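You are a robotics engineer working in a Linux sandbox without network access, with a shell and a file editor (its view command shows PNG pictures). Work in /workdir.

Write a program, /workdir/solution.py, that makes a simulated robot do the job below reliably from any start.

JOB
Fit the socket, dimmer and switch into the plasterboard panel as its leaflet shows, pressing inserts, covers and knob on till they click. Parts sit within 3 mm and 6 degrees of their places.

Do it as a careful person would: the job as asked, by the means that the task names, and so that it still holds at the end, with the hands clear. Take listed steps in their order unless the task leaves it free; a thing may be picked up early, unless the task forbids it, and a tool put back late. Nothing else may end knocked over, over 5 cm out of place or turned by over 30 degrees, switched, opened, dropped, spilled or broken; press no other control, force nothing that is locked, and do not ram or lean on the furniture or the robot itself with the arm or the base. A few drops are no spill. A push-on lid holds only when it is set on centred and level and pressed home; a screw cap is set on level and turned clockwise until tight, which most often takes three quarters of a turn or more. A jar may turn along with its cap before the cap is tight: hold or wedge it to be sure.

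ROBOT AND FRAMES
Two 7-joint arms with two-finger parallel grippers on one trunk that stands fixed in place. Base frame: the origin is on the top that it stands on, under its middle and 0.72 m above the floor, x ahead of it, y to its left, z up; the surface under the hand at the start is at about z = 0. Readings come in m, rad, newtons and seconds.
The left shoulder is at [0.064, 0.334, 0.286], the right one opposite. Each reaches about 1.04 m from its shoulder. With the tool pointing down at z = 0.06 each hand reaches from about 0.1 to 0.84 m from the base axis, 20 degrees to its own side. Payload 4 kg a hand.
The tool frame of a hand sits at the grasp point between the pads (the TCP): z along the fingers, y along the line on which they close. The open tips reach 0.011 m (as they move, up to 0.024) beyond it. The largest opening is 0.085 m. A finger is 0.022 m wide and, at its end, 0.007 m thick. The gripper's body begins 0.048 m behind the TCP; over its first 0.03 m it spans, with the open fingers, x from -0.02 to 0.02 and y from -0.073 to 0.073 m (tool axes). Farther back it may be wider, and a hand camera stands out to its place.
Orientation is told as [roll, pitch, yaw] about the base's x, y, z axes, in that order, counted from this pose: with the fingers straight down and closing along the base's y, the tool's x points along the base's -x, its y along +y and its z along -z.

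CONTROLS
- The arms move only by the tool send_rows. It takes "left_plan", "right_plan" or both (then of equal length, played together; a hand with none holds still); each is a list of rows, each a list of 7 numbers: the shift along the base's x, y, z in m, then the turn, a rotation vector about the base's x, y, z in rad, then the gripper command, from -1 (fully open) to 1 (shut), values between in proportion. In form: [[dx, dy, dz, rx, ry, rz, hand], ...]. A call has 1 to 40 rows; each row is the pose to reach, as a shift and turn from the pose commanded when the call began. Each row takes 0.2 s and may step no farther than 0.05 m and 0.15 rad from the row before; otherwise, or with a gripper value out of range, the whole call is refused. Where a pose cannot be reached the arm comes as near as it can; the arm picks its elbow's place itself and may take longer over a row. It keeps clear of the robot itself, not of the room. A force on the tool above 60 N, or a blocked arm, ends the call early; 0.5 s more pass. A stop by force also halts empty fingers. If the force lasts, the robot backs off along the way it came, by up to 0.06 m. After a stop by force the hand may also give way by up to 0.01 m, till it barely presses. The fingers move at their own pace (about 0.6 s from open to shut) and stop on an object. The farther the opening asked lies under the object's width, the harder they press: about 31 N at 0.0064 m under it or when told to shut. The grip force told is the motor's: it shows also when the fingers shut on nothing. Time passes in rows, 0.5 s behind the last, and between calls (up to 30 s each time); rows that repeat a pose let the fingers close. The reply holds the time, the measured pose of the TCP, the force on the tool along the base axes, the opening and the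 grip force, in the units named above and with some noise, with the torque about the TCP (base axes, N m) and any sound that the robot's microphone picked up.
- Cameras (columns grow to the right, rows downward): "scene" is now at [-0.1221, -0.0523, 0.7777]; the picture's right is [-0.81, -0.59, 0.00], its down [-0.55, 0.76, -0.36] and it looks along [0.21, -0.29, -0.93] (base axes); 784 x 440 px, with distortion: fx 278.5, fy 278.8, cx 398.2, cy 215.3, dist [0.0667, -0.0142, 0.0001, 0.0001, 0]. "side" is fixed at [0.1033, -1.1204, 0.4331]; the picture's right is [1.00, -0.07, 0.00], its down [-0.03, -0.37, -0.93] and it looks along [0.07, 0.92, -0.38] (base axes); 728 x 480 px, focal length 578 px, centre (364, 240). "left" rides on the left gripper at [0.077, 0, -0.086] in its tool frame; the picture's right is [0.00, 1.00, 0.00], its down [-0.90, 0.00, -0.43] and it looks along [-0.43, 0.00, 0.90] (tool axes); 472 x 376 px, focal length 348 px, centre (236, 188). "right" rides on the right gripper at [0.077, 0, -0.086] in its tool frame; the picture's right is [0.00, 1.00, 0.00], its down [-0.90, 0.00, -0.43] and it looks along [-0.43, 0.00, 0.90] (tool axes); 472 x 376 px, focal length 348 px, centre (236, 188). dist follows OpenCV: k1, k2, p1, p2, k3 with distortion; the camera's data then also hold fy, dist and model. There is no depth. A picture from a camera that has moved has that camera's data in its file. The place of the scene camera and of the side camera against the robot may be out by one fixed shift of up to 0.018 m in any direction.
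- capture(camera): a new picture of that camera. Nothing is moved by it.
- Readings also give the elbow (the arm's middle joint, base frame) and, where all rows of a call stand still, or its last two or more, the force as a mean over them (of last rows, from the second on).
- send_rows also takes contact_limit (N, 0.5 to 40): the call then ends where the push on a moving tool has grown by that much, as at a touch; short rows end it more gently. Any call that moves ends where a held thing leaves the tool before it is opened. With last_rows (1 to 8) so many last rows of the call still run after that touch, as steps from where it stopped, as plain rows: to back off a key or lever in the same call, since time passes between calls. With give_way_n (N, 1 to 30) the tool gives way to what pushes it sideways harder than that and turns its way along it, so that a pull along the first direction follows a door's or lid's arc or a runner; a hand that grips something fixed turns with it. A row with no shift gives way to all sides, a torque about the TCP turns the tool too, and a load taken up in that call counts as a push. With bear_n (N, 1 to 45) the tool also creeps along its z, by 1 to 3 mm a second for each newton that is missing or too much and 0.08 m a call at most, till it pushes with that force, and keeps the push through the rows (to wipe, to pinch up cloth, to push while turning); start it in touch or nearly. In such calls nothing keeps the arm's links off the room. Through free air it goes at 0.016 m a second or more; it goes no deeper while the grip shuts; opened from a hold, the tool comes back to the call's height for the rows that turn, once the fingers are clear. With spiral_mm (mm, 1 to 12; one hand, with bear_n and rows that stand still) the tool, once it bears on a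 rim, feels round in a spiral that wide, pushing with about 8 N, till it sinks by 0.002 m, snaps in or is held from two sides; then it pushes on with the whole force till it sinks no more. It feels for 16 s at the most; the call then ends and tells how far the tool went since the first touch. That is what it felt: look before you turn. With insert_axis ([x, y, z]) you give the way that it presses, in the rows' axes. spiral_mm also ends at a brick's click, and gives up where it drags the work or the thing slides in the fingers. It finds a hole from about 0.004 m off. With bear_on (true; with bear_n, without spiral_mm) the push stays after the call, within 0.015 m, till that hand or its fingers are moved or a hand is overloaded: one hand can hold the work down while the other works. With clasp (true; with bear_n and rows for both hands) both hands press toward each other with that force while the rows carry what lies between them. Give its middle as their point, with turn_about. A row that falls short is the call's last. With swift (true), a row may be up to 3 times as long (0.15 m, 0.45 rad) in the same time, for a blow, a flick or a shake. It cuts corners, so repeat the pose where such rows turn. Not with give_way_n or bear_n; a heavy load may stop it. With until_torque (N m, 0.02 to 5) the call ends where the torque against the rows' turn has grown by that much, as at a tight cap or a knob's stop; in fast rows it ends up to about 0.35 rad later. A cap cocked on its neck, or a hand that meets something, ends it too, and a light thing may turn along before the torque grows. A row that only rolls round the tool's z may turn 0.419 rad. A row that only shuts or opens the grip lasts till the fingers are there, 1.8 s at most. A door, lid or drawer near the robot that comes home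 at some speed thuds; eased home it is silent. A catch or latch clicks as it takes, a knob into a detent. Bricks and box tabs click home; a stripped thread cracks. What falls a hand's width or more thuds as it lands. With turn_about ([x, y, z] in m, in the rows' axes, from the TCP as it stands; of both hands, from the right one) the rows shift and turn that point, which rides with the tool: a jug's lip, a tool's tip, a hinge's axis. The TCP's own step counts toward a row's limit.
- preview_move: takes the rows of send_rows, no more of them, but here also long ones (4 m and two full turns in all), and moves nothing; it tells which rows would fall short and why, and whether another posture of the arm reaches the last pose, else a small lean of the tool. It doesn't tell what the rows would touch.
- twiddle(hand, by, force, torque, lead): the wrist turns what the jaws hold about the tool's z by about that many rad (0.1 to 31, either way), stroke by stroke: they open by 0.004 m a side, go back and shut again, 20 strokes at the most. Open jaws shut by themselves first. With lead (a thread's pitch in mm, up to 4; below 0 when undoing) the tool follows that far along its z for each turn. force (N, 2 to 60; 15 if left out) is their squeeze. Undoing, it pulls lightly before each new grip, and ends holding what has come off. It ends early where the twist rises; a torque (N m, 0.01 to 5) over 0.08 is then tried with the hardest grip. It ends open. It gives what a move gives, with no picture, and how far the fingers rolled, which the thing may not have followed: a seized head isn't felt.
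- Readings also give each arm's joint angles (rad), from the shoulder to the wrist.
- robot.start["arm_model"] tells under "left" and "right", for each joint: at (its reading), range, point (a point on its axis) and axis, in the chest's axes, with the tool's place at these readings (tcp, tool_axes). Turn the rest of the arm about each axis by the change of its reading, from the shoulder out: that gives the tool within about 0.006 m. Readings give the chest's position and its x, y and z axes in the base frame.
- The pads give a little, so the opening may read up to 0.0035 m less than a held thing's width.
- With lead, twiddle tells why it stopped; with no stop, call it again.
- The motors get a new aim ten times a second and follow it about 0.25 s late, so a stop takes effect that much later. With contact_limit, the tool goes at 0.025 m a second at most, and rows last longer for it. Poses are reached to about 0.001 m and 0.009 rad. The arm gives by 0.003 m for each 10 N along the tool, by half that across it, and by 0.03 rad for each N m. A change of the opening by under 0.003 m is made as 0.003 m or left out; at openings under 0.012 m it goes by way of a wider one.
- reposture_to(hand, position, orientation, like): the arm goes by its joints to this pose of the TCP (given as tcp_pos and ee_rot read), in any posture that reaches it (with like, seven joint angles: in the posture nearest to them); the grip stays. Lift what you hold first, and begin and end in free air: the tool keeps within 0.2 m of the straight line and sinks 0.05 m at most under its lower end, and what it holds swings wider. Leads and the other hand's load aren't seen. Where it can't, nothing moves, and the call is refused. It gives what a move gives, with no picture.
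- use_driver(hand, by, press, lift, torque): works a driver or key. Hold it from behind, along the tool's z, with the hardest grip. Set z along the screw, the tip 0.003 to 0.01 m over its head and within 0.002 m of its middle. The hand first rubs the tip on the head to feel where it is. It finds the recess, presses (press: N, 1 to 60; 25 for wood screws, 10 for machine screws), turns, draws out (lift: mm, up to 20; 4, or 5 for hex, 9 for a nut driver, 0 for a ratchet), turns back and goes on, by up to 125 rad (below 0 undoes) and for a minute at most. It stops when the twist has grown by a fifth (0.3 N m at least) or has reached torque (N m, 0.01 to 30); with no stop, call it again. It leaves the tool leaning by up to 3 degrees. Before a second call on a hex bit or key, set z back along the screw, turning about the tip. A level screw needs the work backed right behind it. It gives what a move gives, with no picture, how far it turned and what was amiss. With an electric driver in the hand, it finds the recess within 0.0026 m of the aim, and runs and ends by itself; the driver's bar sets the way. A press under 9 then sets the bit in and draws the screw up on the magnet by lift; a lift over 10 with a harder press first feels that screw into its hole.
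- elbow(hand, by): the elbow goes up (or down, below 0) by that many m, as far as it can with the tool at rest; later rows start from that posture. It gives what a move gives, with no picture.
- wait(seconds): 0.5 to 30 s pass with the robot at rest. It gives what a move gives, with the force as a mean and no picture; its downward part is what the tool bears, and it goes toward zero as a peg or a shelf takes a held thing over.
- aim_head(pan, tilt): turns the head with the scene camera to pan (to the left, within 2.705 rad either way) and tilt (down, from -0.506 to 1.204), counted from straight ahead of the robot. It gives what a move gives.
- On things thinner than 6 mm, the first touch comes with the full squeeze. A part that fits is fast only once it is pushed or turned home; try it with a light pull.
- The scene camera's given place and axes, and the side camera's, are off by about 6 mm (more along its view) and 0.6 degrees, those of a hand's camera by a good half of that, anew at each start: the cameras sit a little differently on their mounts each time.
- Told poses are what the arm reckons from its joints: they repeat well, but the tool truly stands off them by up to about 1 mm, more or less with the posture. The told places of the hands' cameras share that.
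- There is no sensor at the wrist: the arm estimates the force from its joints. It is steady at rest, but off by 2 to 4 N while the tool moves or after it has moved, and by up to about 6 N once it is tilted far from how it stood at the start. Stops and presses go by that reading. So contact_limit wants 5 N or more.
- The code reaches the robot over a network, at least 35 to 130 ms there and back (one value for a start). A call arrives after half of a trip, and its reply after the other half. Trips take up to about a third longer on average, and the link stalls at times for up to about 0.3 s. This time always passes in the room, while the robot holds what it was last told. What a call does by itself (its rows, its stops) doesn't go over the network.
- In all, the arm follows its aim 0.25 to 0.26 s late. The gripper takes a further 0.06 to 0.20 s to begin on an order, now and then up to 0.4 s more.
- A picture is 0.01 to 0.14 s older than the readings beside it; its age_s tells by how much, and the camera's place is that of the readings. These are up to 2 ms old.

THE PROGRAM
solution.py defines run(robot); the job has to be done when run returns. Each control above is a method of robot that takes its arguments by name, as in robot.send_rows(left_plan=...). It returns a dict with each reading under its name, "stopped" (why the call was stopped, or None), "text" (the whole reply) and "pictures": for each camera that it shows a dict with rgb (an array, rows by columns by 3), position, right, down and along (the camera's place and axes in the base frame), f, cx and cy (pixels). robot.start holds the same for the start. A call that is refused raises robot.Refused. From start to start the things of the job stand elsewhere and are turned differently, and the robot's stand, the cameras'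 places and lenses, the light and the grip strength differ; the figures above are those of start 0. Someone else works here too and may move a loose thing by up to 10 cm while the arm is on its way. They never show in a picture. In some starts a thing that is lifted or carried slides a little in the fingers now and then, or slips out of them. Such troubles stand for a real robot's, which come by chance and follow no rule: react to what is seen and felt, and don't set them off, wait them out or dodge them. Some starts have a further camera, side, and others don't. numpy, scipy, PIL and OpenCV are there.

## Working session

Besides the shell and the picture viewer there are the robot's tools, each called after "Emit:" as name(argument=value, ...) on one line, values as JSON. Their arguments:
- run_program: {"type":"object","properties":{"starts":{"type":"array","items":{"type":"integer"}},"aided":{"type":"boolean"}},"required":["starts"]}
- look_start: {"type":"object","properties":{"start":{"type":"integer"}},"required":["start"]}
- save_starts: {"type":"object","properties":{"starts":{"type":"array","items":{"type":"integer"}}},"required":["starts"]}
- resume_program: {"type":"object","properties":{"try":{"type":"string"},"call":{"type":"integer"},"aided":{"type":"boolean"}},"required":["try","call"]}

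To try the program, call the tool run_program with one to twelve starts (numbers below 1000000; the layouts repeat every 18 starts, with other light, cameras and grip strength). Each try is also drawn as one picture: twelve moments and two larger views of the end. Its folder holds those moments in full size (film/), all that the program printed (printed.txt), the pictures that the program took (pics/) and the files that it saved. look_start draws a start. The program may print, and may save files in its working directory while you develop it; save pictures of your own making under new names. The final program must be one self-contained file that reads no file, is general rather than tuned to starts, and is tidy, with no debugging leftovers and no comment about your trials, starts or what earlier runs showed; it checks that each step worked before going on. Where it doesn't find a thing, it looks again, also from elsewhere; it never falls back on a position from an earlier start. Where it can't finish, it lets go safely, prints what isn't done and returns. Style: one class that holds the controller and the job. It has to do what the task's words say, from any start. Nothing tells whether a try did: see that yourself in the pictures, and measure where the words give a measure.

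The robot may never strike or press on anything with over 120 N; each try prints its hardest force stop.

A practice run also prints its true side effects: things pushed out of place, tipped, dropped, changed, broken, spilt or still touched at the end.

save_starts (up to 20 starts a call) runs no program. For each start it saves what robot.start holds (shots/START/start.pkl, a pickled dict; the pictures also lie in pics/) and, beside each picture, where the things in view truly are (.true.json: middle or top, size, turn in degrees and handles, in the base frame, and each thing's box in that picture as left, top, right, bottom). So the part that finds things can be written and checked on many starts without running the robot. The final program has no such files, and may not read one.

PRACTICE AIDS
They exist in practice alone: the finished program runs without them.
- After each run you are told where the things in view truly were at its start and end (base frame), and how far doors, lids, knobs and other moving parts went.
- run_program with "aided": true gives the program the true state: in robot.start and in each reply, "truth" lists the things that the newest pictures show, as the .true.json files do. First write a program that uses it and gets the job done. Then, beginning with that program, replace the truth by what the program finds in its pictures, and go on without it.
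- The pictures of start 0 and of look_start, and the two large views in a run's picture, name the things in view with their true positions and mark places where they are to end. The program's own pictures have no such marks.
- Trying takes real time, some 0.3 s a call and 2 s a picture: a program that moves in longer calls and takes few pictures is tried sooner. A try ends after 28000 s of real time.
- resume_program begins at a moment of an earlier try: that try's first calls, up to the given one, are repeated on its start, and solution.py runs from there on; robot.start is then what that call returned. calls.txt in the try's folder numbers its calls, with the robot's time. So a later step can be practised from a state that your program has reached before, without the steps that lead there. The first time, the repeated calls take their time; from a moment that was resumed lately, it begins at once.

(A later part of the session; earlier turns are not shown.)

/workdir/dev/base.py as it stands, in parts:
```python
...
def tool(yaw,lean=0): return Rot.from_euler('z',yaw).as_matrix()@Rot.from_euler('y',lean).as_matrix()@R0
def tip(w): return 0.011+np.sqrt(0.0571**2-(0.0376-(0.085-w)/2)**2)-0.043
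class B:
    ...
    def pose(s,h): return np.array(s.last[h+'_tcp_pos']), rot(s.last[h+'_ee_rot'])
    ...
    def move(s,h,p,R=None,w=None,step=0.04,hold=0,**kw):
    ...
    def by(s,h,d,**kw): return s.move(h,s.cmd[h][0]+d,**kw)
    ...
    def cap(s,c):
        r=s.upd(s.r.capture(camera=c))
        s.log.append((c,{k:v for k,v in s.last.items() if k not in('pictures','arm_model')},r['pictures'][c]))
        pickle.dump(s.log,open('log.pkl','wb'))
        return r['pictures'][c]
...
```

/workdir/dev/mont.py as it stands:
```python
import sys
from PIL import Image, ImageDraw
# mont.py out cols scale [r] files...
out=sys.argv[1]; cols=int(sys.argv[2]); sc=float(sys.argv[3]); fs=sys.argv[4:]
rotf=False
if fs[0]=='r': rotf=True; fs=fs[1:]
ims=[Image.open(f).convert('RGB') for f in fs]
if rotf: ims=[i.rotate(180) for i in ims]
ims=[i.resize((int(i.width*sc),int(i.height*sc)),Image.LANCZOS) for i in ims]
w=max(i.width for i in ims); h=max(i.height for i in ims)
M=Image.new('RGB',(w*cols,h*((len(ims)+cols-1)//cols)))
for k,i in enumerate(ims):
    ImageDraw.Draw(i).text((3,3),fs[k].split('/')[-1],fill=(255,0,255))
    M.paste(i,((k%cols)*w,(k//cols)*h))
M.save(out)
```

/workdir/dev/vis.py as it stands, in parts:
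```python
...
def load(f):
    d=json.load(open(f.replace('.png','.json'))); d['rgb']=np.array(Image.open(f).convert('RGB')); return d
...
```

```bash
cd /workdir; ls runs/011_start0 runs/011_start0/pics | head -50; cat runs/010_start0/printed.txt | cut -c1-200 | tail -50; ls pics start0 start0/pics
```

```text
runs/011_start0:
calls.txt
film
film.png
log.pkl
pics
printed.txt
solution.py

runs/011_start0/pics:
301_side.json
301_side.png
309_right.json
309_right.png
318_right.json
318_right.png
327_right.json
327_right.png
[('switch rocker', [0.26, -0.351, 0.068], -90.0, 0)]
272.0 move left [0.3497 0.2012 0.3499] err [-0.3  1.2 -0.1] [-12.  -5.   2.] F [-0.6, -0.1, 0.1] w 0.0852 0.1 
273.6 move right [ 0.1082 -0.5697  0.1797] err [-0.  -0.1 -0.3] [-0. -0. -2.] F [-2.2, -0.5, -0.4] w 0.07 0.1 
275.2 move right [ 0.1079 -0.5686  0.028 ] err [-0.3  1.  -0. ] [ 1. -0.  1.] F [-2.1, 1.2, -0.7] w 0.07 0.1 
276.9 move right [ 0.1079 -0.5686  0.0281] err [-0.3  1.   0.1] [-1. -2.  1.] F [-1.9, 1.0, -0.9] w 0.0547 30.6 
278.4 move right [ 0.1085 -0.5696  0.1782] err [ 0.3 -0.   0.2] [-1.  0.  1.] F [-2.0, 0.5, -0.3] w 0.0547 30.7 
282.4 move right [ 0.2632 -0.2803  0.1477] err [-0.7 -0.1 -0.3] [ 2. -1.  3.] F [-3.2, -0.9, 0.2] w 0.0547 30.6 
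284.2 move right [ 0.2643 -0.2798  0.1205] err [0.4 0.4 0.5] [ 2. -1.  3.] F [-2.9, 0.4, 0.1] w 0.0547 30.6 
287.1 move right [ 0.2635 -0.2801  0.0959] err [-0.4  0.1 15.9] [ 2. -1.  3.] F [-1.8, 0.1, 1.4] w 0.0547 30.5 ["stopped in row 10 (right hand): the force on the tool changed by as much as was asked; 
[('dimmer cover', [0.26, -0.28, 0.075], 0.0, 0)]
288.7 move right [ 0.2637 -0.2801  0.0959] err [-0.2  0.1  0. ] [ 2. -1.  3.] F [-1.6, 0.2, 0.8] w 0.0636 0.0 
289.5 move right [ 0.2639 -0.2799  0.1365] err [0.  0.3 0.6] [ 2. -5.  3.] F [-1.6, 0.2, -0.5] w 0.0636 0.0 
[('dimmer cover', [0.26, -0.28, 0.068], 0.0, 0)]
291.1 move right [ 0.2645 -0.28    0.1147] err [-0.2  0.2  0.3] [ 1. -3.  3.] F [-1.5, -0.4, -0.9] w 0.0201 0.0 
293.1 move right [ 0.2656 -0.2799  0.1001] err [ 0.9  0.3 15.7] [ 1. -3.  3.] F [-1.5, -0.5, 1.2] w 0.0201 0.0 ["stopped in row 7 (right hand): the force on the tool changed by as much as was asked; t
294.6 move right [ 0.2653 -0.2802  0.0999] err [ 0.6 -0.   1.3] [ 1. -3.  3.] F [-1.6, -0.1, 5.1] w 0.0201 0.0 
296.0 move right [ 0.2654 -0.2802  0.0997] err [ 0.7 -0.   2.6] [ 2. -4.  3.] F [-2.0, -0.1, 8.0] w 0.0201 0.0 
297.4 move right [ 0.2656 -0.2797  0.099 ] err [0.9 0.5 3.4] [ 2. -8.  1.] F [-0.1, -0.9, 10.6] w 0.0201 0.2 
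298.9 move right [ 0.2655 -0.2799  0.0989] err [0.8 0.3 4.8] [ 4. -6.  3.] F [-1.3, 0.5, 13.7] w 0.0201 0.9 
300.3 move right [ 0.2654 -0.2796  0.0988] err [0.7 0.6 6.2] [ 2. -9.  3.] F [-0.7, -0.7, 16.7] w 0.0201 1.3 
301.7 move right [ 0.2655 -0.2799  0.0981] err [0.8 0.3 7. ] [ 2. -8.  3.] F [-2.3, -0.1, 20.0] w 0.0204 1.2 ['heard: snap']
303.2 move right [ 0.2655 -0.2798  0.098 ] err [0.8 0.4 8.4] [ 2. -8.  3.] F [-4.1, -0.7, 25.7] w 0.0204 2.3 
304.6 move right [ 0.2654 -0.2801  0.0979] err [0.7 0.1 9.8] [ 4. -9.  3.] F [-3.6, -0.4, 28.5] w 0.0207 2.6 
305.8 move right [ 0.2636 -0.2798  0.1781] err [-1.1  0.4  0. ] [ 2. -4.  3.] F [-1.1, 1.2, 0.0] w 0.0201 0.1 
307.3 move right [ 0.2638 -0.28    0.1781] err [-0.9  0.2  0. ] [ 2. -3.  3.] F [-0.7, 1.4, -0.2] w 0.0848 0.1 
[('dimmer cover', [0.26, -0.28, 0.066], 0.0, 0)]
310.2 move right [ 0.325 -0.637  0.183] err [-0.7  0.  -0.2] [ 3. -3.  5.] F [-1.2, -0.9, -0.9] w 0.05 0.0 
311.8 move right [ 0.3252 -0.6365  0.0304] err [-0.5  0.5 -0.8] [ 3. -3.  5.] F [-2.2, -0.9, -0.4] w 0.05 0.0 
313.7 move right [ 0.3253 -0.6364  0.0307] err [-0.4  0.6 -0.5] [ 2. -3.  5.] F [-2.4, -0.8, -0.2] w 0.0348 30.6 
315.4 move right [ 0.3251 -0.6364  0.1812] err [-0.6  0.6 -0. ] [ 3. -3.  5.] F [-1.2, -0.9, -1.2] w 0.0348 30.5 
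318.0 move right [ 0.2638 -0.2798  0.1514] err [-0.7  0.4  0.2] [ 2. -5.  4.] F [-2.3, -0.3, -1.0] w 0.0348 30.8 
319.1 move right [ 0.2645 -0.2798  0.123 ] err [-0.   0.4 -0.2] [ 2. -5.  3.] F [-1.7, 0.2, 0.8] w 0.0348 30.8 
321.4 move right [ 0.2647 -0.2798  0.1055] err [ 0.2  0.4 22.3] [ 1. -3.  3.] F [-2.0, 1.0, 1.2] w 0.0348 31.2 ["stopped in row 8 (right hand): the force on the tool changed by as much as was asked; t
[('dimmer knob', [0.26, -0.28, 0.083], -76.0, 0)]
323.0 move right [ 0.2647 -0.2798  0.1055] err [0.2 0.4 0. ] [ 1. -3.  3.] F [-2.1, 1.0, 0.6] w 0.0432 0.0 
323.9 move right [ 0.2641 -0.2798  0.1454] err [-0.4  0.4 -0.1] [ 2. -6.  2.] F [-1.7, 0.2, -0.9] w 0.0435 0.0 
[('dimmer knob', [0.26, -0.28, 0.083], -76.0, 0)]
325.5 move right [ 0.264  -0.28    0.1343] err [-0.7  0.2 -0.1] [ 2. -3.  3.] F [-1.8, -0.1, 0.1] w 0.0 18.3 
327.7 move right [ 0.2652 -0.2798  0.116 ] err [ 0.5  0.4 11.6] [ 2. -5.  3.] F [-1.3, -0.4, 2.3] w 0.0 21.2 ["stopped in row 8 (right hand): the force on the tool changed by as much as was asked; the
329.2 move right [ 0.2656 -0.2797  0.1155] err [0.9 0.5 1. ] [ 2. -5.  3.] F [-2.4, -0.3, 6.5] w 0.0 20.8 
330.6 move right [ 0.2657 -0.2797  0.115 ] err [1.  0.5 2. ] [ 1. -8.  3.] F [-1.3, -0.6, 7.0] w 0.0 21.1 
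332.0 move right [ 0.2659 -0.2796  0.1147] err [1.2 0.6 3.2] [ 2. -8.  1.] F [-1.3, -1.0, 9.4] w 0.0 20.8 
333.5 move right [ 0.2659 -0.2796  0.1145] err [1.2 0.6 4.5] [  2. -10.   1.] F [-2.2, -1.5, 15.3] w 0.0 21.3 
334.9 move right [ 0.266  -0.2795  0.1145] err [1.3 0.7 6. ] [  2. -10.   1.] F [-2.5, -1.6, 18.3] w 0.0 20.8 
336.4 move right [ 0.266  -0.2796  0.1144] err [1.3 0.6 7.4] [  2. -12.   1.] F [-3.4, -1.7, 24.3] w 0.0 20.9 
337.8 move right [ 0.2659 -0.2797  0.1143] err [1.2 0.5 8.8] [  0. -12.   2.] F [-3.9, -2.2, 27.2] w 0.0 21.2 
339.2 move right [ 0.2659 -0.2798  0.1143] err [ 1.2  0.4 10.3] [  2. -12.   1.] F [-4.2, -1.8, 30.3] w 0.0 20.7 
340.4 move right [ 0.2639 -0.2795  0.1935] err [-0.8  0.7 -0.5] [ 1. -6.  3.] F [-1.3, 0.4, -0.8] w 0.0 17.5 
342.1 move right [ 0.2641 -0.2795  0.1934] err [-0.6  0.7 -0.6] [ 2. -3.  2.] F [-1.3, 0.3, -0.7] w 0.0852 0.1 
[('dimmer knob', [0.26, -0.28, 0.083], -76.0, 0)]
pics:
a.png
b.png
m0.png
m1.png
m2.png
m3.png

start0:
pics

start0/pics:
000_left.json
000_left.png
000_right.json
000_right.png
000_scene.json
000_scene.png
000_side.json
000_side.png
```

View /workdir/runs/011_start0/film.png

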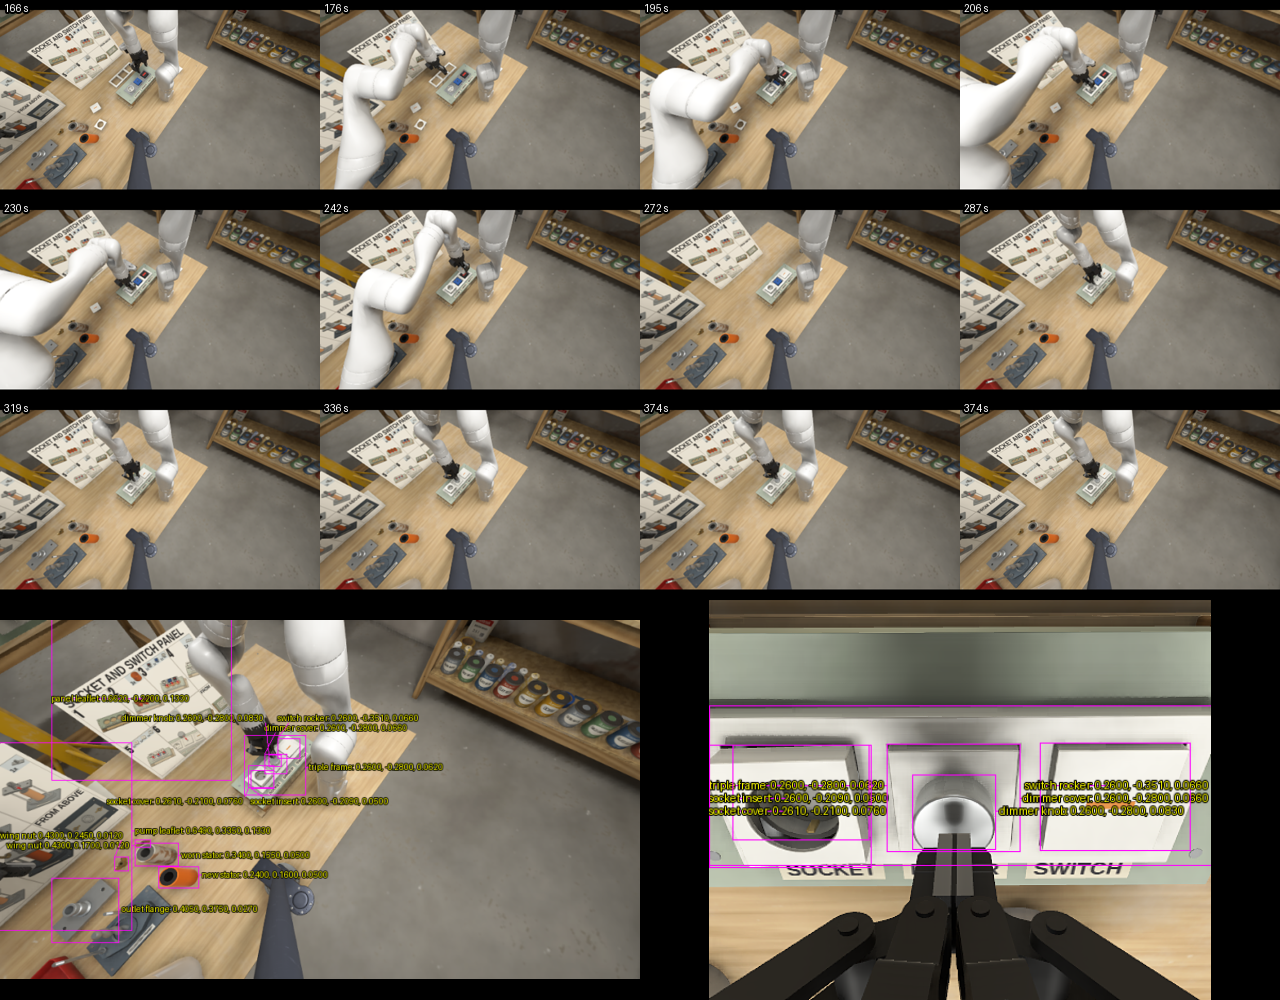

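```bash
cd /workdir; cat > dev/exp.py <<'EOF'
def run(robot):
    b=B(robot); h='right'
    C=np.array([0.2598,-0.2802]); ax=np.array([0.002,-1])
    def T(n): print([(t['name'],t['centre'],t['yaw'],t['tilt']) for t in b.last['truth'] if n in t['name']])
    R=tool(np.pi,-0.15)
    def up(z):
        p=b.cmd[h][0].copy(); p[2]=z
        b.by(h,[0,0,0.04],hold=1); b.cmd[h]=(b.pose(h)[0],R); b.move(h,p,R,hold=1)
    def press(k,z,f,n,off=(0,0),w=0):
        t=C+ax*0.071*(k-1)+off
        b.move(h,np.array([*t,0.12])-R[:,2]*tip(w),R,w=w,hold=1)
        b.move(h,np.array([*t,z+0.008])-R[:,2]*tip(w),R)
        b.by(h,[0,0,-0.02],step=0.003,contact_limit=6)
        for ff in f:
            r=b.by(h,[0,0,0],bear_n=ff,hold=6,insert_axis=[0,0,-1])
            if 'heard' in r: print(r['heard'])
        up(0.15)
        b.cap(h); T(n)
    t=np.array([0.261,-0.210])
    b.move(h,np.array([*t,0.12])-R[:,2]*tip(0.055),R,w=0.068,hold=2)
    b.cap(h); T('socket cover')
    b.move(h,np.array([*t,0.076])-R[:,2]*tip(0.055),R,hold=1)
    b.by(h,[0,0,0],w=0,hold=4)
    b.by(h,[0,0,0.003],hold=1)
    b.by(h,[-0.001,0.0005,0],hold=1)
    b.by(h,[0,0,-0.015],step=0.003,contact_limit=6)
    T('socket cover')
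    r=b.by(h,[0,0,0],bear_n=10,hold=6,insert_axis=[0,0,-1],spiral_mm=3); print(r['text'])
    b.by(h,[0,0,0],w=0.066,hold=3)
    up(0.15); b.cap(h); T('socket cover')
    press(0,0.075,(15,25,35),'socket cover',off=(0.0,0.0),w=0.04)
    press(1,0.091,(25,35,45),'knob')
EOF
cat dev/base.py dev/exp.py > solution.py
```

```text
(no output)
```

Emit:
resume_program(try="011_start0", call=283, aided=true)

```text
start 0: the program ran to its end; ended at 418 s after 30 calls; force stops 0; side effects: none; picture: runs/012_start0/film.png
truly, at the start (base frame, m): wall box middle [0.18, -0.077, 0.024], turned -109.0 degrees; wall box middle [0.313, -0.076, 0.024], turned -74.0 degrees; wall box middle [0.496, -0.101, 0.024], turned -74.0 degrees; triple frame middle [0.42, -0.278, 0.006], turned -90.0 degrees; socket insert middle [0.442, -0.521, 0.02], turned -82.0 degrees; dimmer insert middle [0.194, -0.488, 0.028], turned -86.0 degrees; switch insert middle [0.336, -0.509, 0.02], turned -104.0 degrees; socket cover middle [0.272, 0.079, 0.007], turned -79.0 degrees; dimmer cover middle [0.109, -0.565, 0.007], turned -94.0 degrees; switch rocker middle [0.382, 0.022, 0.007], turned -106.0 degrees; dimmer knob middle [0.321, -0.637, 0.008], turned -76.0 degrees; worn stator middle [0.34, 0.155, 0.05], turned -90.0 degrees; panel leaflet middle [0.662, -0.22, 0.133], turned -91.0 degrees; wing nut middle [0.43, 0.17, 0.012], turned -120.0 degrees; new stator middle [0.24, 0.16, 0.05], turned -90.0 degrees
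truly, at the end (base frame, m): triple frame middle [0.26, -0.28, 0.062], turned -90.0 degrees; socket insert middle [0.26, -0.209, 0.05], turned -90.0 degrees; socket cover middle [0.26, -0.209, 0.066], turned -90.0 degrees; dimmer cover middle [0.26, -0.28, 0.066], turned 0.0 degrees; switch rocker middle [0.26, -0.351, 0.066], turned -90.0 degrees; dimmer knob middle [0.26, -0.28, 0.082], turned -76.0 degrees; worn stator middle [0.34, 0.155, 0.05], turned -90.0 degrees; new stator middle [0.24, 0.16, 0.05], turned -90.0 degrees; wing nut middle [0.43, 0.17, 0.012], turned -120.0 degrees; wing nut middle [0.43, 0.245, 0.012], turned -70.0 degrees; outlet flange middle [0.405, 0.375, 0.027], turned -87.0 degrees; panel leaflet middle [0.662, -0.22, 0.133], turned -91.0 degrees; pump leaflet middle [0.649, 0.335, 0.133], turned -90.0 degrees
.] F [-2.1, -0.4, -0.3] w 0.066 0.1 
[('socket cover', [0.26, -0.209, 0.068], -90.0, 0)]
394.7 move right [ 0.2625 -0.2091  0.1434] err [-0.6  0.1  0.6] [  0.  10. -16.] F [-1.7, -0.2, 0.8] w 0.0405 0.0 
395.5 move right [ 0.2628 -0.2091  0.1064] err [-0.3  0.1  0.6] [  0.  10. -16.] F [-1.9, -0.6, -0.3] w 0.0405 0.2 
397.0 move right [ 0.263  -0.2093  0.0984] err [-0.1 -0.1 12.6] [  0.   9. -16.] F [-2.2, -0.4, 0.7] w 0.0405 0.1 ["stopped in row 5 (right hand): the force on the tool changed by as much as was asked; the commanded pose now lies on the row's line, as far along as the tool got"]
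399.1 move right [ 0.2637 -0.2091  0.0969] err [ 0.6  0.1 -1.5] [ -2.   5. -15.] F [-3.4, -0.3, 14.4] w 0.0411 2.1 
401.1 move right [ 0.2634 -0.2047  0.0942] err [ 0.3  4.5 -2.7] [ 16.  -0. -11.] F [-5.8, 8.1, 20.3] w 0.0393 5.6 ['heard: snap']
snap
403.3 move right [ 0.2631 -0.2085  0.0887] err [-0.   0.7 -5.5] [  2.   5. -13.] F [-6.9, 1.8, 36.4] w 0.0444 8.9 
404.4 move right [ 0.2622 -0.209   0.115 ] err [ -0.9   0.2 -13.7] [ -2.  10. -13.] F [-2.3, 2.4, -0.8] w 0.0399 0.4 ['stopped in row 3 (right hand): the held thing left the tool; the commanded pose is now the measured one']
405.5 move right [ 0.2632 -0.2094  0.1504] err [ 0.1 -0.2  0.4] [ -3.  10. -13.] F [-1.3, -0.4, -0.6] w 0.0405 0.1 
[('socket cover', [0.26, -0.209, 0.066], -90.0, 0)]
406.9 move right [ 0.2635 -0.2806  0.1448] err [-0.  -0.4  0.2] [ -2.  10. -13.] F [-1.7, 0.1, -0.3] w 0.0 22.9 
407.7 move right [ 0.2632 -0.2802  0.1234] err [-0.3  0.  -0.2] [ -4.  12. -13.] F [-2.4, 0.3, 0.0] w 0.0 23.4 
409.4 move right [ 0.2636 -0.2802  0.1154] err [ 0.1  0.  11.8] [ -3.  10. -11.] F [-1.6, 0.1, 3.2] w 0.0 21.1 ["stopped in row 6 (right hand): the force on the tool changed by as much as was asked; the commanded pose now lies on the row's line, as far along as the tool got"]
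411.5 move right [ 0.2643 -0.2801  0.1139] err [ 0.8  0.1 -1.5] [ -2.   4. -12.] F [-4.1, 0.7, 25.3] w 0.0 20.6 
413.5 move right [ 0.2643 -0.2801  0.1138] err [ 0.8  0.1 -0.1] [ -3.   4. -12.] F [-6.4, -0.8, 34.8] w 0.0 21.2 
415.5 move right [ 0.2638 -0.2799  0.1135] err [ 0.3  0.3 -0.3] [ -4.   2. -11.] F [-7.9, -1.0, 44.1] w 0.0 20.6 ['heard: snap']
snap
416.6 move right [ 0.2634 -0.2802  0.1388] err [ -0.1   0.  -14.7] [ -3.  10. -14.] F [-1.5, 0.2, -0.1] w 0.0 23.1 
417.6 move right [ 0.2634 -0.2801  0.1506] err [-0.1  0.1  0.6] [ -3.  10. -14.] F [-1.6, 0.3, 0.2] w 0.0 22.9 
[('dimmer knob', [0.26, -0.28, 0.082], -76.0, 0)]
```

```bash
cd /workdir; head -c 5000 runs/012_start0/printed.txt | cut -c1-330; cat runs/012_start0/calls.txt | tail -32
```

```text
375.5 move right [ 0.2641 -0.2095  0.1403] err [0.  0.5 0.1] [-2.  2.  1.] F [-1.2, 0.3, -0.6] w 0.068 0.1 
[('socket cover', [0.261, -0.21, 0.076], -90.0, 2)]
376.9 move right [ 0.2639 -0.2097  0.0966] err [-0.2  0.3  0.4] [-2.  2.  1.] F [-1.2, 0.2, -0.4] w 0.068 0.1 
378.7 move right [ 0.2638 -0.2098  0.0963] err [-0.3  0.2  0.1] [-2. -0.  1.] F [-1.2, 0.2, -0.4] w 0.0553 30.6 
379.7 move right [ 0.2642 -0.2093  0.0997] err [0.1 0.7 0.5] [-2. -0.  1.] F [-2.1, -0.5, -0.6] w 0.0553 30.6 
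380.8 move right [ 0.2632 -0.2091  0.0995] err [0.1 0.4 0.3] [-2. -0.  1.] F [-2.7, -0.5, -0.2] w 0.0553 30.7 
382.4 move right [ 0.263  -0.2092  0.0895] err [-0.1  0.3  5.3] [ 0.  2. -0.] F [-2.0, -0.6, 1.3] w 0.0553 30.4 ["stopped in row 5 (right hand): the force on the tool changed by as much as was asked; the commanded pose now lies on the row's line, as far along as the tool got"]
[('socket cover', [0.259, -0.209, 0.07], -90.0, 2)]
389.8 move right [ 0.264  -0.2098  0.0896] err [ 0.9 -0.3  0.1] [  0.   9. -16.] F [-1.7, 0.4, 0.0] w 0.0553 30.9 ['the right tool went since the first touch: [0.0013, -0.0005, 0.0001]', 'stopped in row 7 (right hand): it sank and bears again, or is held from two sides; the commanded pose is now the measured one']
time: 389.8
left_tcp_pos: [0.3494, 0.2008, 0.3493]
left_ee_rot: [-0.005, 0.107, 1.573]
left_ft_force: [-1.3, 0.2, 0.0]
left_mean force: [-1.11, 0.18, 0.09]
left_moment: [-0.01, -0.31, 0.07]
left_opening: 0.0852
left_finger_force: 0.1
left_joint angles: [0.843, -0.035, 0.508, 1.759, -0.084, 1.374, 1.25]
left_elbow: [0.0568, 0.3429, 0.7061]
right_tcp_pos: [0.264, -0.2098, 0.0896]
right_ee_rot: [0.0, -0.159, 3.126]
right_ft_force: [-1.7, 0.4, 0.0]
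right_mean force: [-1.86, -0.38, 7.82]
right_moment: [-0.07, -0.19, -0.1]
right_opening: 0.0553
right_finger_force: 30.9
right_joint angles: [0.335, 0.363, -0.126, 2.344, -0.049, 0.581, -0.429]
right_elbow: [0.202, -0.2861, 0.6792]
right joints allow a turn about the tool's z of: [4.363, -5.236]
the right tool went since the first touch: [0.0013, -0.0005, 0.0001]
chest position: [0.0001, -0.0, 0.2857]
chest axes: [[1.0, 0.0, 0.0], [0.0, 1.0, 0.0], [0.0, 0.0, 1.0]]
head pan, tilt: [-0.944, 1.201]
stopped in row 7 (right hand): it sank and bears again, or is held from two sides; the commanded pose is now the measured one
391.4 move right [ 0.264  -0.2098  0.0896] err [0. 0. 0.] [  0.   9. -16.] F [-1.0, -0.1, -0.5] w 0.066 0.1 
392.4 move right [ 0.2645 -0.2098  0.1293] err [ 0.5  0.  -0.3] [  0.   9. -16.] F [-1.6, -1.1, 0.2] w 0.066 0.0 
393.5 move right [ 0.2638 -0.2099  0.1503] err [-0.2 -0.1  0.3] [  0.   9. -16.] F [-2.1, -0.4, -0.3] w 0.066 0.1 
[('socket cover', [0.26, -0.209, 0.068], -90.0, 0)]
394.7 move right [ 0.2625 -0.2091  0.1434] err [-0.6  0.1  0.6] [  0.  10. -16.] F [-1.7, -0.2, 0.8] w 0.0405 0.0 
395.5 move right [ 0.2628 -0.2091  0.1064] err [-0.3  0.1  0.6] [  0.  10. -16.] F [-1.9, -0.6, -0.3] w 0.0405 0.2 
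397.0 move right [ 0.263  -0.2093  0.0984] err [-0.1 -0.1 12.6] [  0.   9. -16.] F [-2.2, -0.4, 0.7] w 0.0405 0.1 ["stopped in row 5 (right hand): the force on the tool changed by as much as was asked; the commanded pose now lies on the row's line, as far along as the tool got"]
399.1 move right [ 0.2637 -0.2091  0.0969] err [ 0.6  0.1 -1.5] [ -2.   5. -15.] F [-3.4, -0.3, 14.4] w 0.0411 2.1 
401.1 move right [ 0.2634 -0.2047  0.0942] err [ 0.3  4.5 -2.7] [ 16.  -0. -11.] F [-5.8, 8.1, 20.3] w 0.0393 5.6 ['heard: snap']
snap
403.3 move right [ 0.2631 -0.2085  0.0887] err [-0.   0.7 -5.5] [  2.   5. -13.] F [-6.9, 1.8, 36.4] w 0.0444 8.9 
404.4 move right [ 0.2622 -0.209   0.115 ] err [ -0.9   0.2 -13.7] [ -2.  10. -13.] F [-2.3, 2.4, -0.8] w 0.0399 0.4 ['stopped in row 3 (right hand): the held thing left the tool; the commanded pose is now the measured one']
405.5 move right [ 0.2632 -0.2094  0.1504] err [ 0.1 -0.2  0.4] [ -3.  10. -13.] F [-1.3, -0.4, -0.6] w 0.0405 0.1 
[('socket cover', [0.26, -0.209, 0.066], -90.0, 0)]
406.9 move right [ 0.2635 -0.2806  0.1448] err [-0.  -0.4  0.2] [ -2.  10. -13.] F [-1.7, 0.1, -0.3] w 0.0 22.9 
407.7 move right [ 0.2632 -0.2802  0.1234] err [-0.3  0.  -0.2] [ -4.  12. -13.] F [-2.4, 0.3, 0.0] w 0.0 23.4 
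409.4 move right [ 0.2636 -0.2802  0.1154] err [ 0.1  0.  11.8] [ -3.  10. -11.] F [-1.6, 0.1, 3.2] w 0.0 21.1 ["stopped in row 6 (right hand): the force on the tool changed by as much as was asked; the commanded pose now lies on the row's line, as far along as the tool got"]
411.5 move right [ 0.2643 -0.2801  0.1139] err [ 0.8  0.1 -1.5] [ -2.   4. -12.] F [-4.1, 0.7, 25.3] w 0.0 20.6 
413.5 move right [ 0.2643 -0.2801  0.1138] err [ 0.8  0.1 -0.1] [ -3.   4. -12.] F [-6.4, -0.8, 34.8] w 0.0 21.2 
415.5 move right [ 0.2638 -0.2799  0.1135] err [ 0.3  0.3 -0.3] [ -4.   2. -11.] F [-7.9, -1.0, 44.1] w 0.0 20.6 ['heard: snap']
snap
416.6 move right [ 0.2634 -0.2802  0.1388] err [ -0.1   0.  -14.7] [ -3.  10. -14.] F [-1.5, 0.2, -0.1] w 0.0 23.1 
417.6 move right [ 0.2634 -0.2801
282 373.9 s send_rows
283 374.0 s capture
284 375.5 s send_rows
285 375.6 s capture
286 376.9 s send_rows
287 378.7 s send_rows
288 379.7 s send_rows
289 380.8 s send_rows
290 382.4 s send_rows
291 389.8 s send_rows
292 391.4 s send_rows
293 392.4 s send_rows
294 393.5 s send_rows
295 393.6 s capture
296 394.7 s send_rows
297 395.5 s send_rows
298 397.0 s send_rows
299 399.1 s send_rows
300 401.1 s send_rows
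301 403.3 s send_rows
302 404.4 s send_rows
303 405.5 s send_rows
304 405.6 s capture
305 406.9 s send_rows
306 407.7 s send_rows
307 409.4 s send_rows
308 411.5 s send_rows
309 413.5 s send_rows
310 415.5 s send_rows
311 416.6 s send_rows
312 417.6 s send_rows
313 417.8 s capture
```

View /workdir/runs/012_start0/film.png

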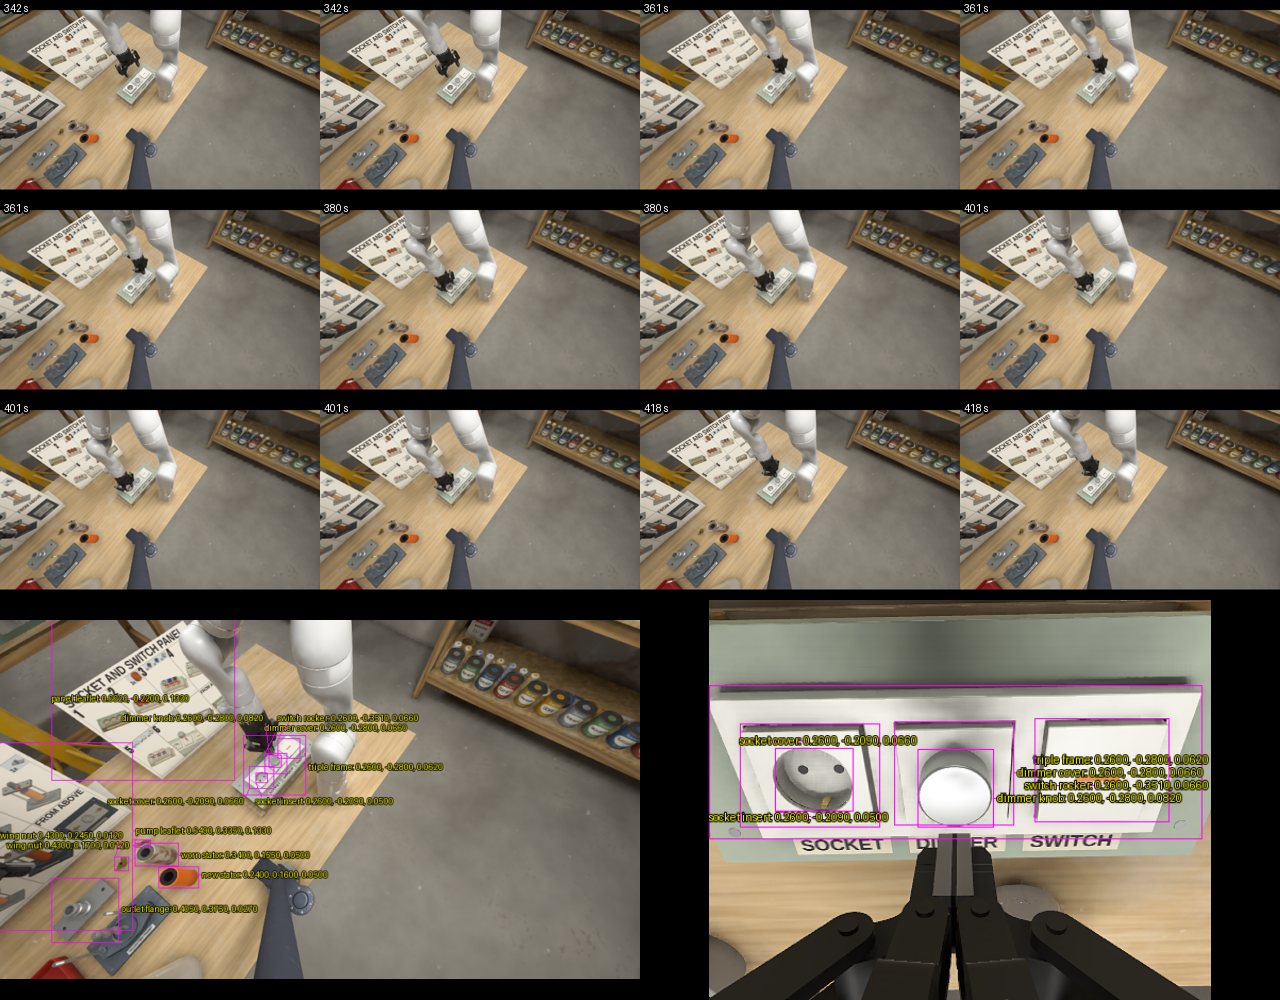

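```bash
cd /workdir; grep -n " 32[0-5]\.[0-9] s" runs/010_start0/calls.txt; cat > dev/exp.py <<'EOF'
def run(robot):
    b=B(robot); h='right'; b.grip[h]=1
    def T(n): print([(t['name'],t['centre'],t['yaw'],t['tilt']) for t in b.last['truth'] if n in t['name']])
    for ff in (10,15,20,25,30,35,40,45):
        r=b.by(h,[0,0,0],bear_n=ff,hold=6,insert_axis=[0,0,-1])
        print(r['right_moment'],r.get('right_mean force'))
        if 'heard' in r: print(r['heard']); break
    b.cap(h); T('knob')
EOF
cat dev/base.py dev/exp.py > solution.py
```

```text
241:241 321.4 s send_rows
242:242 321.6 s capture
243:243 323.0 s send_rows
244:244 323.9 s send_rows
245:245 324.0 s capture
246:246 325.5 s send_rows
```

Emit:
resume_program(try="010_start0", call=242, aided=true)

```text
start 0: the program ran to its end; ended at 328 s after 4 calls; force stops 0; side effects: gang knob is still touched; picture: runs/013_start0/film.png
truly, at the start (base frame, m): wall box middle [0.18, -0.077, 0.024], turned -109.0 degrees; wall box middle [0.313, -0.076, 0.024], turned -74.0 degrees; wall box middle [0.496, -0.101, 0.024], turned -74.0 degrees; triple frame middle [0.42, -0.278, 0.006], turned -90.0 degrees; socket insert middle [0.442, -0.521, 0.02], turned -82.0 degrees; dimmer insert middle [0.194, -0.488, 0.028], turned -86.0 degrees; switch insert middle [0.336, -0.509, 0.02], turned -104.0 degrees; socket cover middle [0.272, 0.079, 0.007], turned -79.0 degrees; dimmer cover middle [0.109, -0.565, 0.007], turned -94.0 degrees; switch rocker middle [0.382, 0.022, 0.007], turned -106.0 degrees; dimmer knob middle [0.321, -0.637, 0.008], turned -76.0 degrees; worn stator middle [0.34, 0.155, 0.05], turned -90.0 degrees; panel leaflet middle [0.662, -0.22, 0.133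], turned -91.0 degrees; wing nut middle [0.43, 0.17, 0.012], turned -120.0 degrees; new stator middle [0.24, 0.16, 0.05], turned -90.0 degrees
truly, at the end (base frame, m): triple frame middle [0.26, -0.28, 0.062], turned -90.0 degrees; socket insert middle [0.26, -0.209, 0.05], turned -90.0 degrees; dimmer insert middle [0.26, -0.28, 0.057], turned -90.0 degrees; switch insert middle [0.26, -0.351, 0.05], turned -90.0 degrees; socket cover middle [0.261, -0.21, 0.076], turned -90.0 degrees; dimmer cover middle [0.26, -0.28, 0.066], turned 0.0 degrees; switch rocker middle [0.26, -0.351, 0.068], turned -90.0 degrees; dimmer knob middle [0.26, -0.28, 0.082], turned -76.0 degrees; worn stator middle [0.34, 0.155, 0.05], turned -90.0 degrees; new stator middle [0.24, 0.16, 0.05], turned -90.0 degrees; wing nut middle [0.43, 0.17, 0.012], turned -120.0 degrees; wing nut middle [0.43, 0.245, 0.012], turned -70.0 degrees; outlet flange middle [0.405, 0.375, 0.027], turned -87.0 degrees; panel leaflet middle [0.662, -0.22, 0.133], turned -91.0 degrees; pump leaflet middle [0.649, 0.335, 0.133], turned -90.0 degrees
323.6 move right [ 0.265  -0.2799  0.1054] err [ 0.3  0.  -0.1] [0. 0. 0.] F [-2.9, 0.6, 9.7] w 0.0348 31.0 
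[-0.28, -0.17, 0.1] [-2.85, 0.74, 8.87]
325.7 move right [ 0.2651 -0.2799  0.1053] err [ 0.4  0.  -0.1] [-0.  1.  0.] F [-3.7, 0.5, 15.7] w 0.0348 30.8 
[-0.27, -0.15, 0.09] [-3.65, 0.55, 14.91]
327.7 move right [ 0.2646 -0.2801  0.1041] err [-0.1 -0.2 -1.2] [-0.  1.  0.] F [-3.5, 0.0, 19.0] w 0.0348 30.0 ['heard: snap']
[-0.22, -0.06, 0.06] [-3.68, 0.03, 18.27]
snap
[('dimmer knob', [0.26, -0.28, 0.082], -76.0, 0)]
```

```bash
cd /workdir; python dev/mont.py /tmp/m.png 3 0.62 shots/{1,4,5,8,13,14,17,35,53}/pics/000_scene.png; python - <<'EOF'
import json,glob,numpy as np,pickle
B=np.array([0.064,-0.334])
for s in list(range(18))+[35,53,71]:
    T={}
    for f in glob.glob(f'shots/{s}/pics/*.true.json'):
        for t in json.load(open(f))['things']: T[(t['name'],tuple(t['centre']))]=t
    L=list(T.values()); job=[t for t in L if any(k in t['name'] for k in('box','insert','cover','rocker','knob','frame'))]
    r=[(np.linalg.norm(np.array(t['centre'][:2])-B),t['name']) for t in job]
    st=[t for t in L if 'stator' in t['name']]
    d=min([(np.linalg.norm(np.array(t['centre'][:2])-u['centre'][:2]),t['name']) for t in job for u in st] or [(9,'')])
    S=pickle.load(open(f'shots/{s}/start.pkl','rb'))
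    print(s,len(job),'rmin %.3f %s'%min(r),'rmax %.3f'%max(r)[0],'stator %.3f %s'%d,set(t['foot_top_z'][0] for t in job),np.round(S['left_tcp_pos'],2),np.round(S['right_tcp_pos'],2),[k for k,p in S['pictures'].items() if 'dist' in p], round(S['pictures']['right']['f']), S['pictures']['right']['rgb'].shape[:2])
print(S.keys())
EOF
```

```text
0 11 rmin 0.202 dimmer insert rmax 0.491 stator 0.087 socket cover {0.0} [ 0.46 -0.04  0.37] [ 0.17 -0.66  0.34] ['scene'] 348 (376, 472)
1 11 rmin 0.203 wall box rmax 0.504 stator 0.112 switch rocker {0.0} [ 0.54 -0.04  0.3 ] [ 0.4  -0.48  0.29] ['scene'] 348 (376, 472)
2 11 rmin 0.211 dimmer insert rmax 0.489 stator 0.119 socket cover {0.0} [ 0.46 -0.05  0.37] [ 0.43 -0.62  0.27] ['scene'] 348 (376, 472)
3 11 rmin 0.212 dimmer insert rmax 0.470 stator 0.094 socket cover {0.0} [ 0.46 -0.04  0.37] [ 0.4  -0.48  0.36] ['scene'] 348 (376, 472)
4 11 rmin 0.219 dimmer insert rmax 0.490 stator 0.093 switch rocker {0.0} [ 0.54 -0.01  0.3 ] [ 0.43 -0.49  0.32] ['scene'] 348 (376, 472)
5 11 rmin 0.230 dimmer insert rmax 0.465 stator 0.109 socket cover {0.0} [ 0.46 -0.03  0.37] [ 0.39 -0.49  0.37] ['scene'] 348 (376, 472)
6 11 rmin 0.200 dimmer insert rmax 0.503 stator 0.109 switch rocker {0.0} [ 0.46 -0.02  0.37] [ 0.4  -0.6   0.34] ['scene'] 348 (376, 472)
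7 11 rmin 0.201 dimmer insert rmax 0.477 stator 0.088 switch rocker {0.0} [ 0.54 -0.09  0.28] [ 0.37 -0.54  0.31] ['scene'] 348 (376, 472)
8 11 rmin 0.108 dimmer insert rmax 0.484 stator 0.090 socket cover {0.0} [ 0.45 -0.08  0.36] [ 0.42 -0.63  0.28] ['scene'] 348 (376, 472)
9 11 rmin 0.196 dimmer insert rmax 0.480 stator 0.120 switch rocker {0.0} [ 0.45 -0.09  0.3 ] [ 0.39 -0.49  0.32] ['scene'] 348 (376, 472)
10 11 rmin 0.156 dimmer insert rmax 0.472 stator 0.089 socket cover {0.0} [ 0.46 -0.01  0.37] [ 0.41 -0.59  0.27] ['scene'] 348 (376, 472)
11 11 rmin 0.194 dimmer insert rmax 0.487 stator 0.077 socket cover {0.0} [ 0.46 -0.03  0.37] [ 0.48 -0.51  0.35] ['scene'] 348 (376, 472)
12 11 rmin 0.178 dimmer insert rmax 0.511 stator 0.137 switch rocker {0.0} [ 0.54 -0.    0.3 ] [ 0.41 -0.63  0.29] ['scene'] 348 (376, 472)
13 11 rmin 0.139 dimmer insert rmax 0.507 stator 0.087 switch rocker {0.0} [ 0.46 -0.05  0.37] [ 0.39 -0.47  0.31] ['scene'] 348 (376, 472)
14 11 rmin 0.162 dimmer insert rmax 0.516 stator 0.100 switch rocker {0.0} [ 0.45 -0.07  0.37] [ 0.21 -0.78  0.28] ['scene'] 348 (376, 472)
15 11 rmin 0.200 dimmer insert rmax 0.506 stator 0.117 switch rocker {0.0} [ 0.46 -0.02  0.37] [ 0.17 -0.66  0.34] ['scene'] 348 (376, 472)
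16 11 rmin 0.199 dimmer insert rmax 0.467 stator 0.097 switch rocker {0.0} [ 0.45 -0.07  0.37] [ 0.48 -0.54  0.29] ['scene'] 348 (376, 472)
17 11 rmin 0.248 socket insert rmax 0.731 stator 0.175 switch rocker {0.0} [0.55 0.36 0.28] [ 0.44 -0.13  0.34] ['scene'] 348 (376, 472)
35 11 rmin 0.248 socket insert rmax 0.732 stator 9.000  {0.0} [0.5  0.34 0.29] [ 0.37 -0.06  0.34] ['scene'] 348 (376, 472)
53 11 rmin 0.248 socket insert rmax 0.732 stator 0.099 switch rocker {0.0} [0.4  0.23 0.34] [ 0.45 -0.07  0.29] ['scene'] 348 (376, 472)
71 11 rmin 0.248 socket insert rmax 0.732 stator 9.000  {0.0} [0.5  0.43 0.33] [ 0.37 -0.04  0.34] ['scene'] 348 (376, 472)
dict_keys(['stopped', 'text', 'time', 'left_tcp_pos', 'left_ee_rot', 'left_ft_force', 'left_moment', 'left_opening', 'left_finger_force', 'left_joint angles', 'left_elbow', 'right_tcp_pos', 'right_ee_rot', 'right_ft_force', 'right_moment', 'right_opening', 'right_finger_force', 'right_joint angles', 'right_elbow', 'chest position', 'chest axes', 'head pan, tilt', 'pictures', 'arm_model'])
```

View /tmp/m.png

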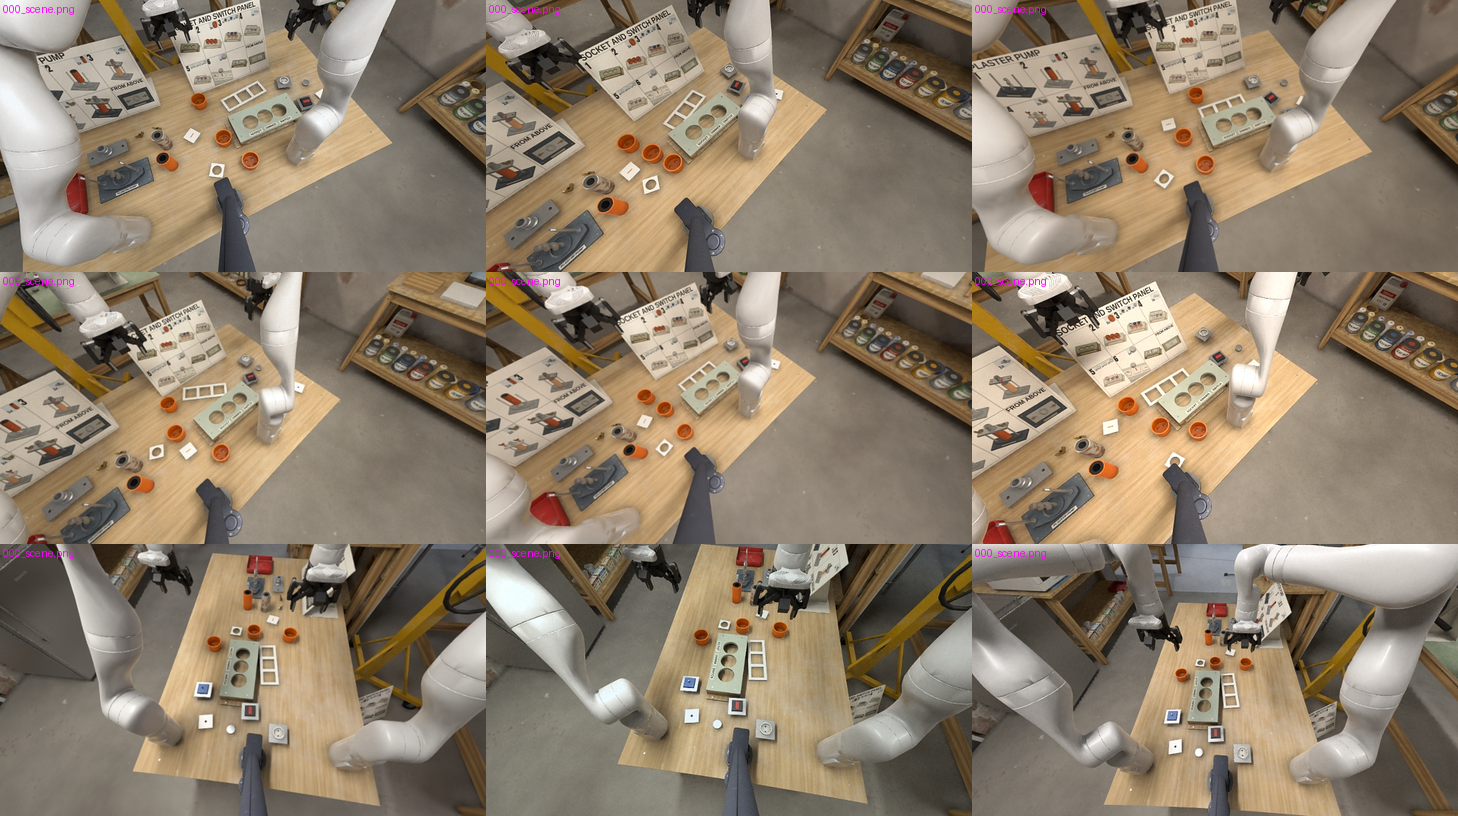

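```bash
cd /workdir; ls runs/00[5-9]_start0/pics/*.png runs/010_start0/pics/*.png | tr '\n' ' ' | sed 's#runs/##g; s#_start0/pics##g'; python - <<'EOF'
import pickle
S=pickle.load(open('shots/0/start.pkl','rb'))
m=S['arm_model']['right']
print(m.keys() if isinstance(m,dict) else m)
for j in m['joints']: print(j)
print({k:v for k,v in S['pictures']['right'].items() if k!='rgb'})
EOF
```

```text
005/000_left.png 005/000_right.png 005/000_scene.png 005/000_side.png 005/006_right.png 005/008_right.png 005/010_right.png 005/013_right.png 005/015_right.png 005/017_right.png 005/020_right.png 005/022_right.png 005/024_right.png 005/027_right.png 005/029_right.png 005/031_right.png 005/034_right.png 005/036_right.png 006/000_left.png 006/000_right.png 006/000_scene.png 006/000_side.png 006/003_right.png 006/006_right.png 006/008_right.png 006/011_right.png 006/014_right.png 006/018_right.png 006/023_left.png 006/025_left.png 006/028_left.png 006/031_left.png 007/000_left.png 007/000_right.png 007/000_scene.png 007/000_side.png 007/011_side.png 007/014_side.png 007/017_right.png 007/023_right.png 007/029_right.png 007/035_right.png 007/041_right.png 007/047_right.png 007/053_right.png 007/059_right.png 007/066_right.png 007/068_right.png 007/070_right.png 007/073_right.png 007/075_right.png 007/077_right.png 007/080_right.png 007/082_right.png 007/084_right.png 007/087_right.png 007/089_right.png 007/091_right.png 007/094_right.png 008/000_left.png 008/000_right.png 008/000_scene.png 008/000_side.png 008/008_left.png 008/013_left.png 008/021_left.png 008/024_left.png 008/027_left.png 008/029_left.png 008/034_left.png 008/043_left.png 008/045_left.png 008/049_left.png 008/051_left.png 008/056_left.png 008/064_left.png 008/067_left.png 008/070_left.png 008/071_side.png 009/072_side.png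 009/081_right.png 009/086_right.png 009/089_right.png 009/100_right.png 009/103_right.png 009/108_right.png 009/113_right.png 009/115_right.png 009/126_right.png 009/129_right.png 009/134_right.png 009/138_right.png 009/141_right.png 009/151_right.png 009/154_right.png 009/155_side.png 010/157_side.png 010/163_left.png 010/166_left.png 010/171_left.png 010/173_left.png 010/181_left.png 010/185_left.png 010/190_left.png 010/192_left.png 010/195_left.png 010/211_left.png 010/215_left.png 010/220_left.png 010/222_left.png 010/225_left.png 010/240_left.png 010/246_right.png 010/250_right.png 010/253_right.png 010/256_right.png 010/270_right.png 010/274_right.png 010/278_right.png 010/281_right.png 010/284_right.png 010/298_right.png 010/299_side.png dict_keys(['at', 'range', 'point', 'axis', 'slides', 'tcp', 'tool_axes'])Traceback (most recent call last):
  File "<stdin>", line 5, in <module>
KeyError: 'joints'
```

```bash
cd /workdir; python - <<'EOF'
import pickle
S=pickle.load(open('shots/0/start.pkl','rb'))
for h in('right',):
  m=S['arm_model'][h]
  for k,v in m.items(): print(k,v)
print({k:v for k,v in S['pictures']['right'].items() if k!='rgb'})
EOF
python dev/mont.py /tmp/m.png 4 0.8 runs/005_start0/pics/{008,015,022}_right.png runs/008_start0/pics/{021,027}_left.png runs/009_start0/pics/{081,086,113,134,141}_right.png runs/010_start0/pics/{171,192,222}_left.png runs/010_start0/pics/{250,274,278}_right.png
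```

```text
at [-0.79133, 0.09425, 0.51505, 1.66574, -0.04677, 1.39434, -1.82893]
range [[-3.05433, 3.05433], [-2.19911, 2.19911], [-3.05433, 3.05433], [0.03491, 2.53073], [-3.05433, 3.05433], [-2.04204, 2.04204], [-3.05433, 3.05433]]
point [[0.06, -0.33, -0.1283], [0.0562, -0.3338, 0.0], [0.0655, -0.3523, 0.2095], [0.0856, -0.3647, 0.4186], [0.1441, -0.5614, 0.3817], [0.1709, -0.6622, 0.3631], [0.171, -0.6621, 0.1956]]
axis [[0.0, 0.0, 1.0], [0.7113, 0.7029, 0.0], [-0.0661, 0.0669, -0.9956], [0.9637, 0.2629, -0.0463], [-0.2512, 0.9518, 0.1758], [0.9669, 0.2552, -0.0003], [0.0003, -0.0003, 1.0]]
slides [False, False, False, False, False, False, False]
tcp [0.1709, -0.6621, 0.0536]
tool_axes [[-1.0, 0.0, 0.0003], [0.0, 1.0, 0.0003], [-0.0003, 0.0003, -1.0]]
{'position': array([ 0.094 , -0.6623,  0.4257]), 'right': array([-6.e-04,  1.e+00,  0.e+00]), 'down': array([9.035e-01, 6.000e-04, 4.286e-01]), 'along': array([ 4.286e-01,  2.000e-04, -9.035e-01]), 'f': 348.1, 'cx': 236.0, 'cy': 188.0, 'age_s': 0.026}
```

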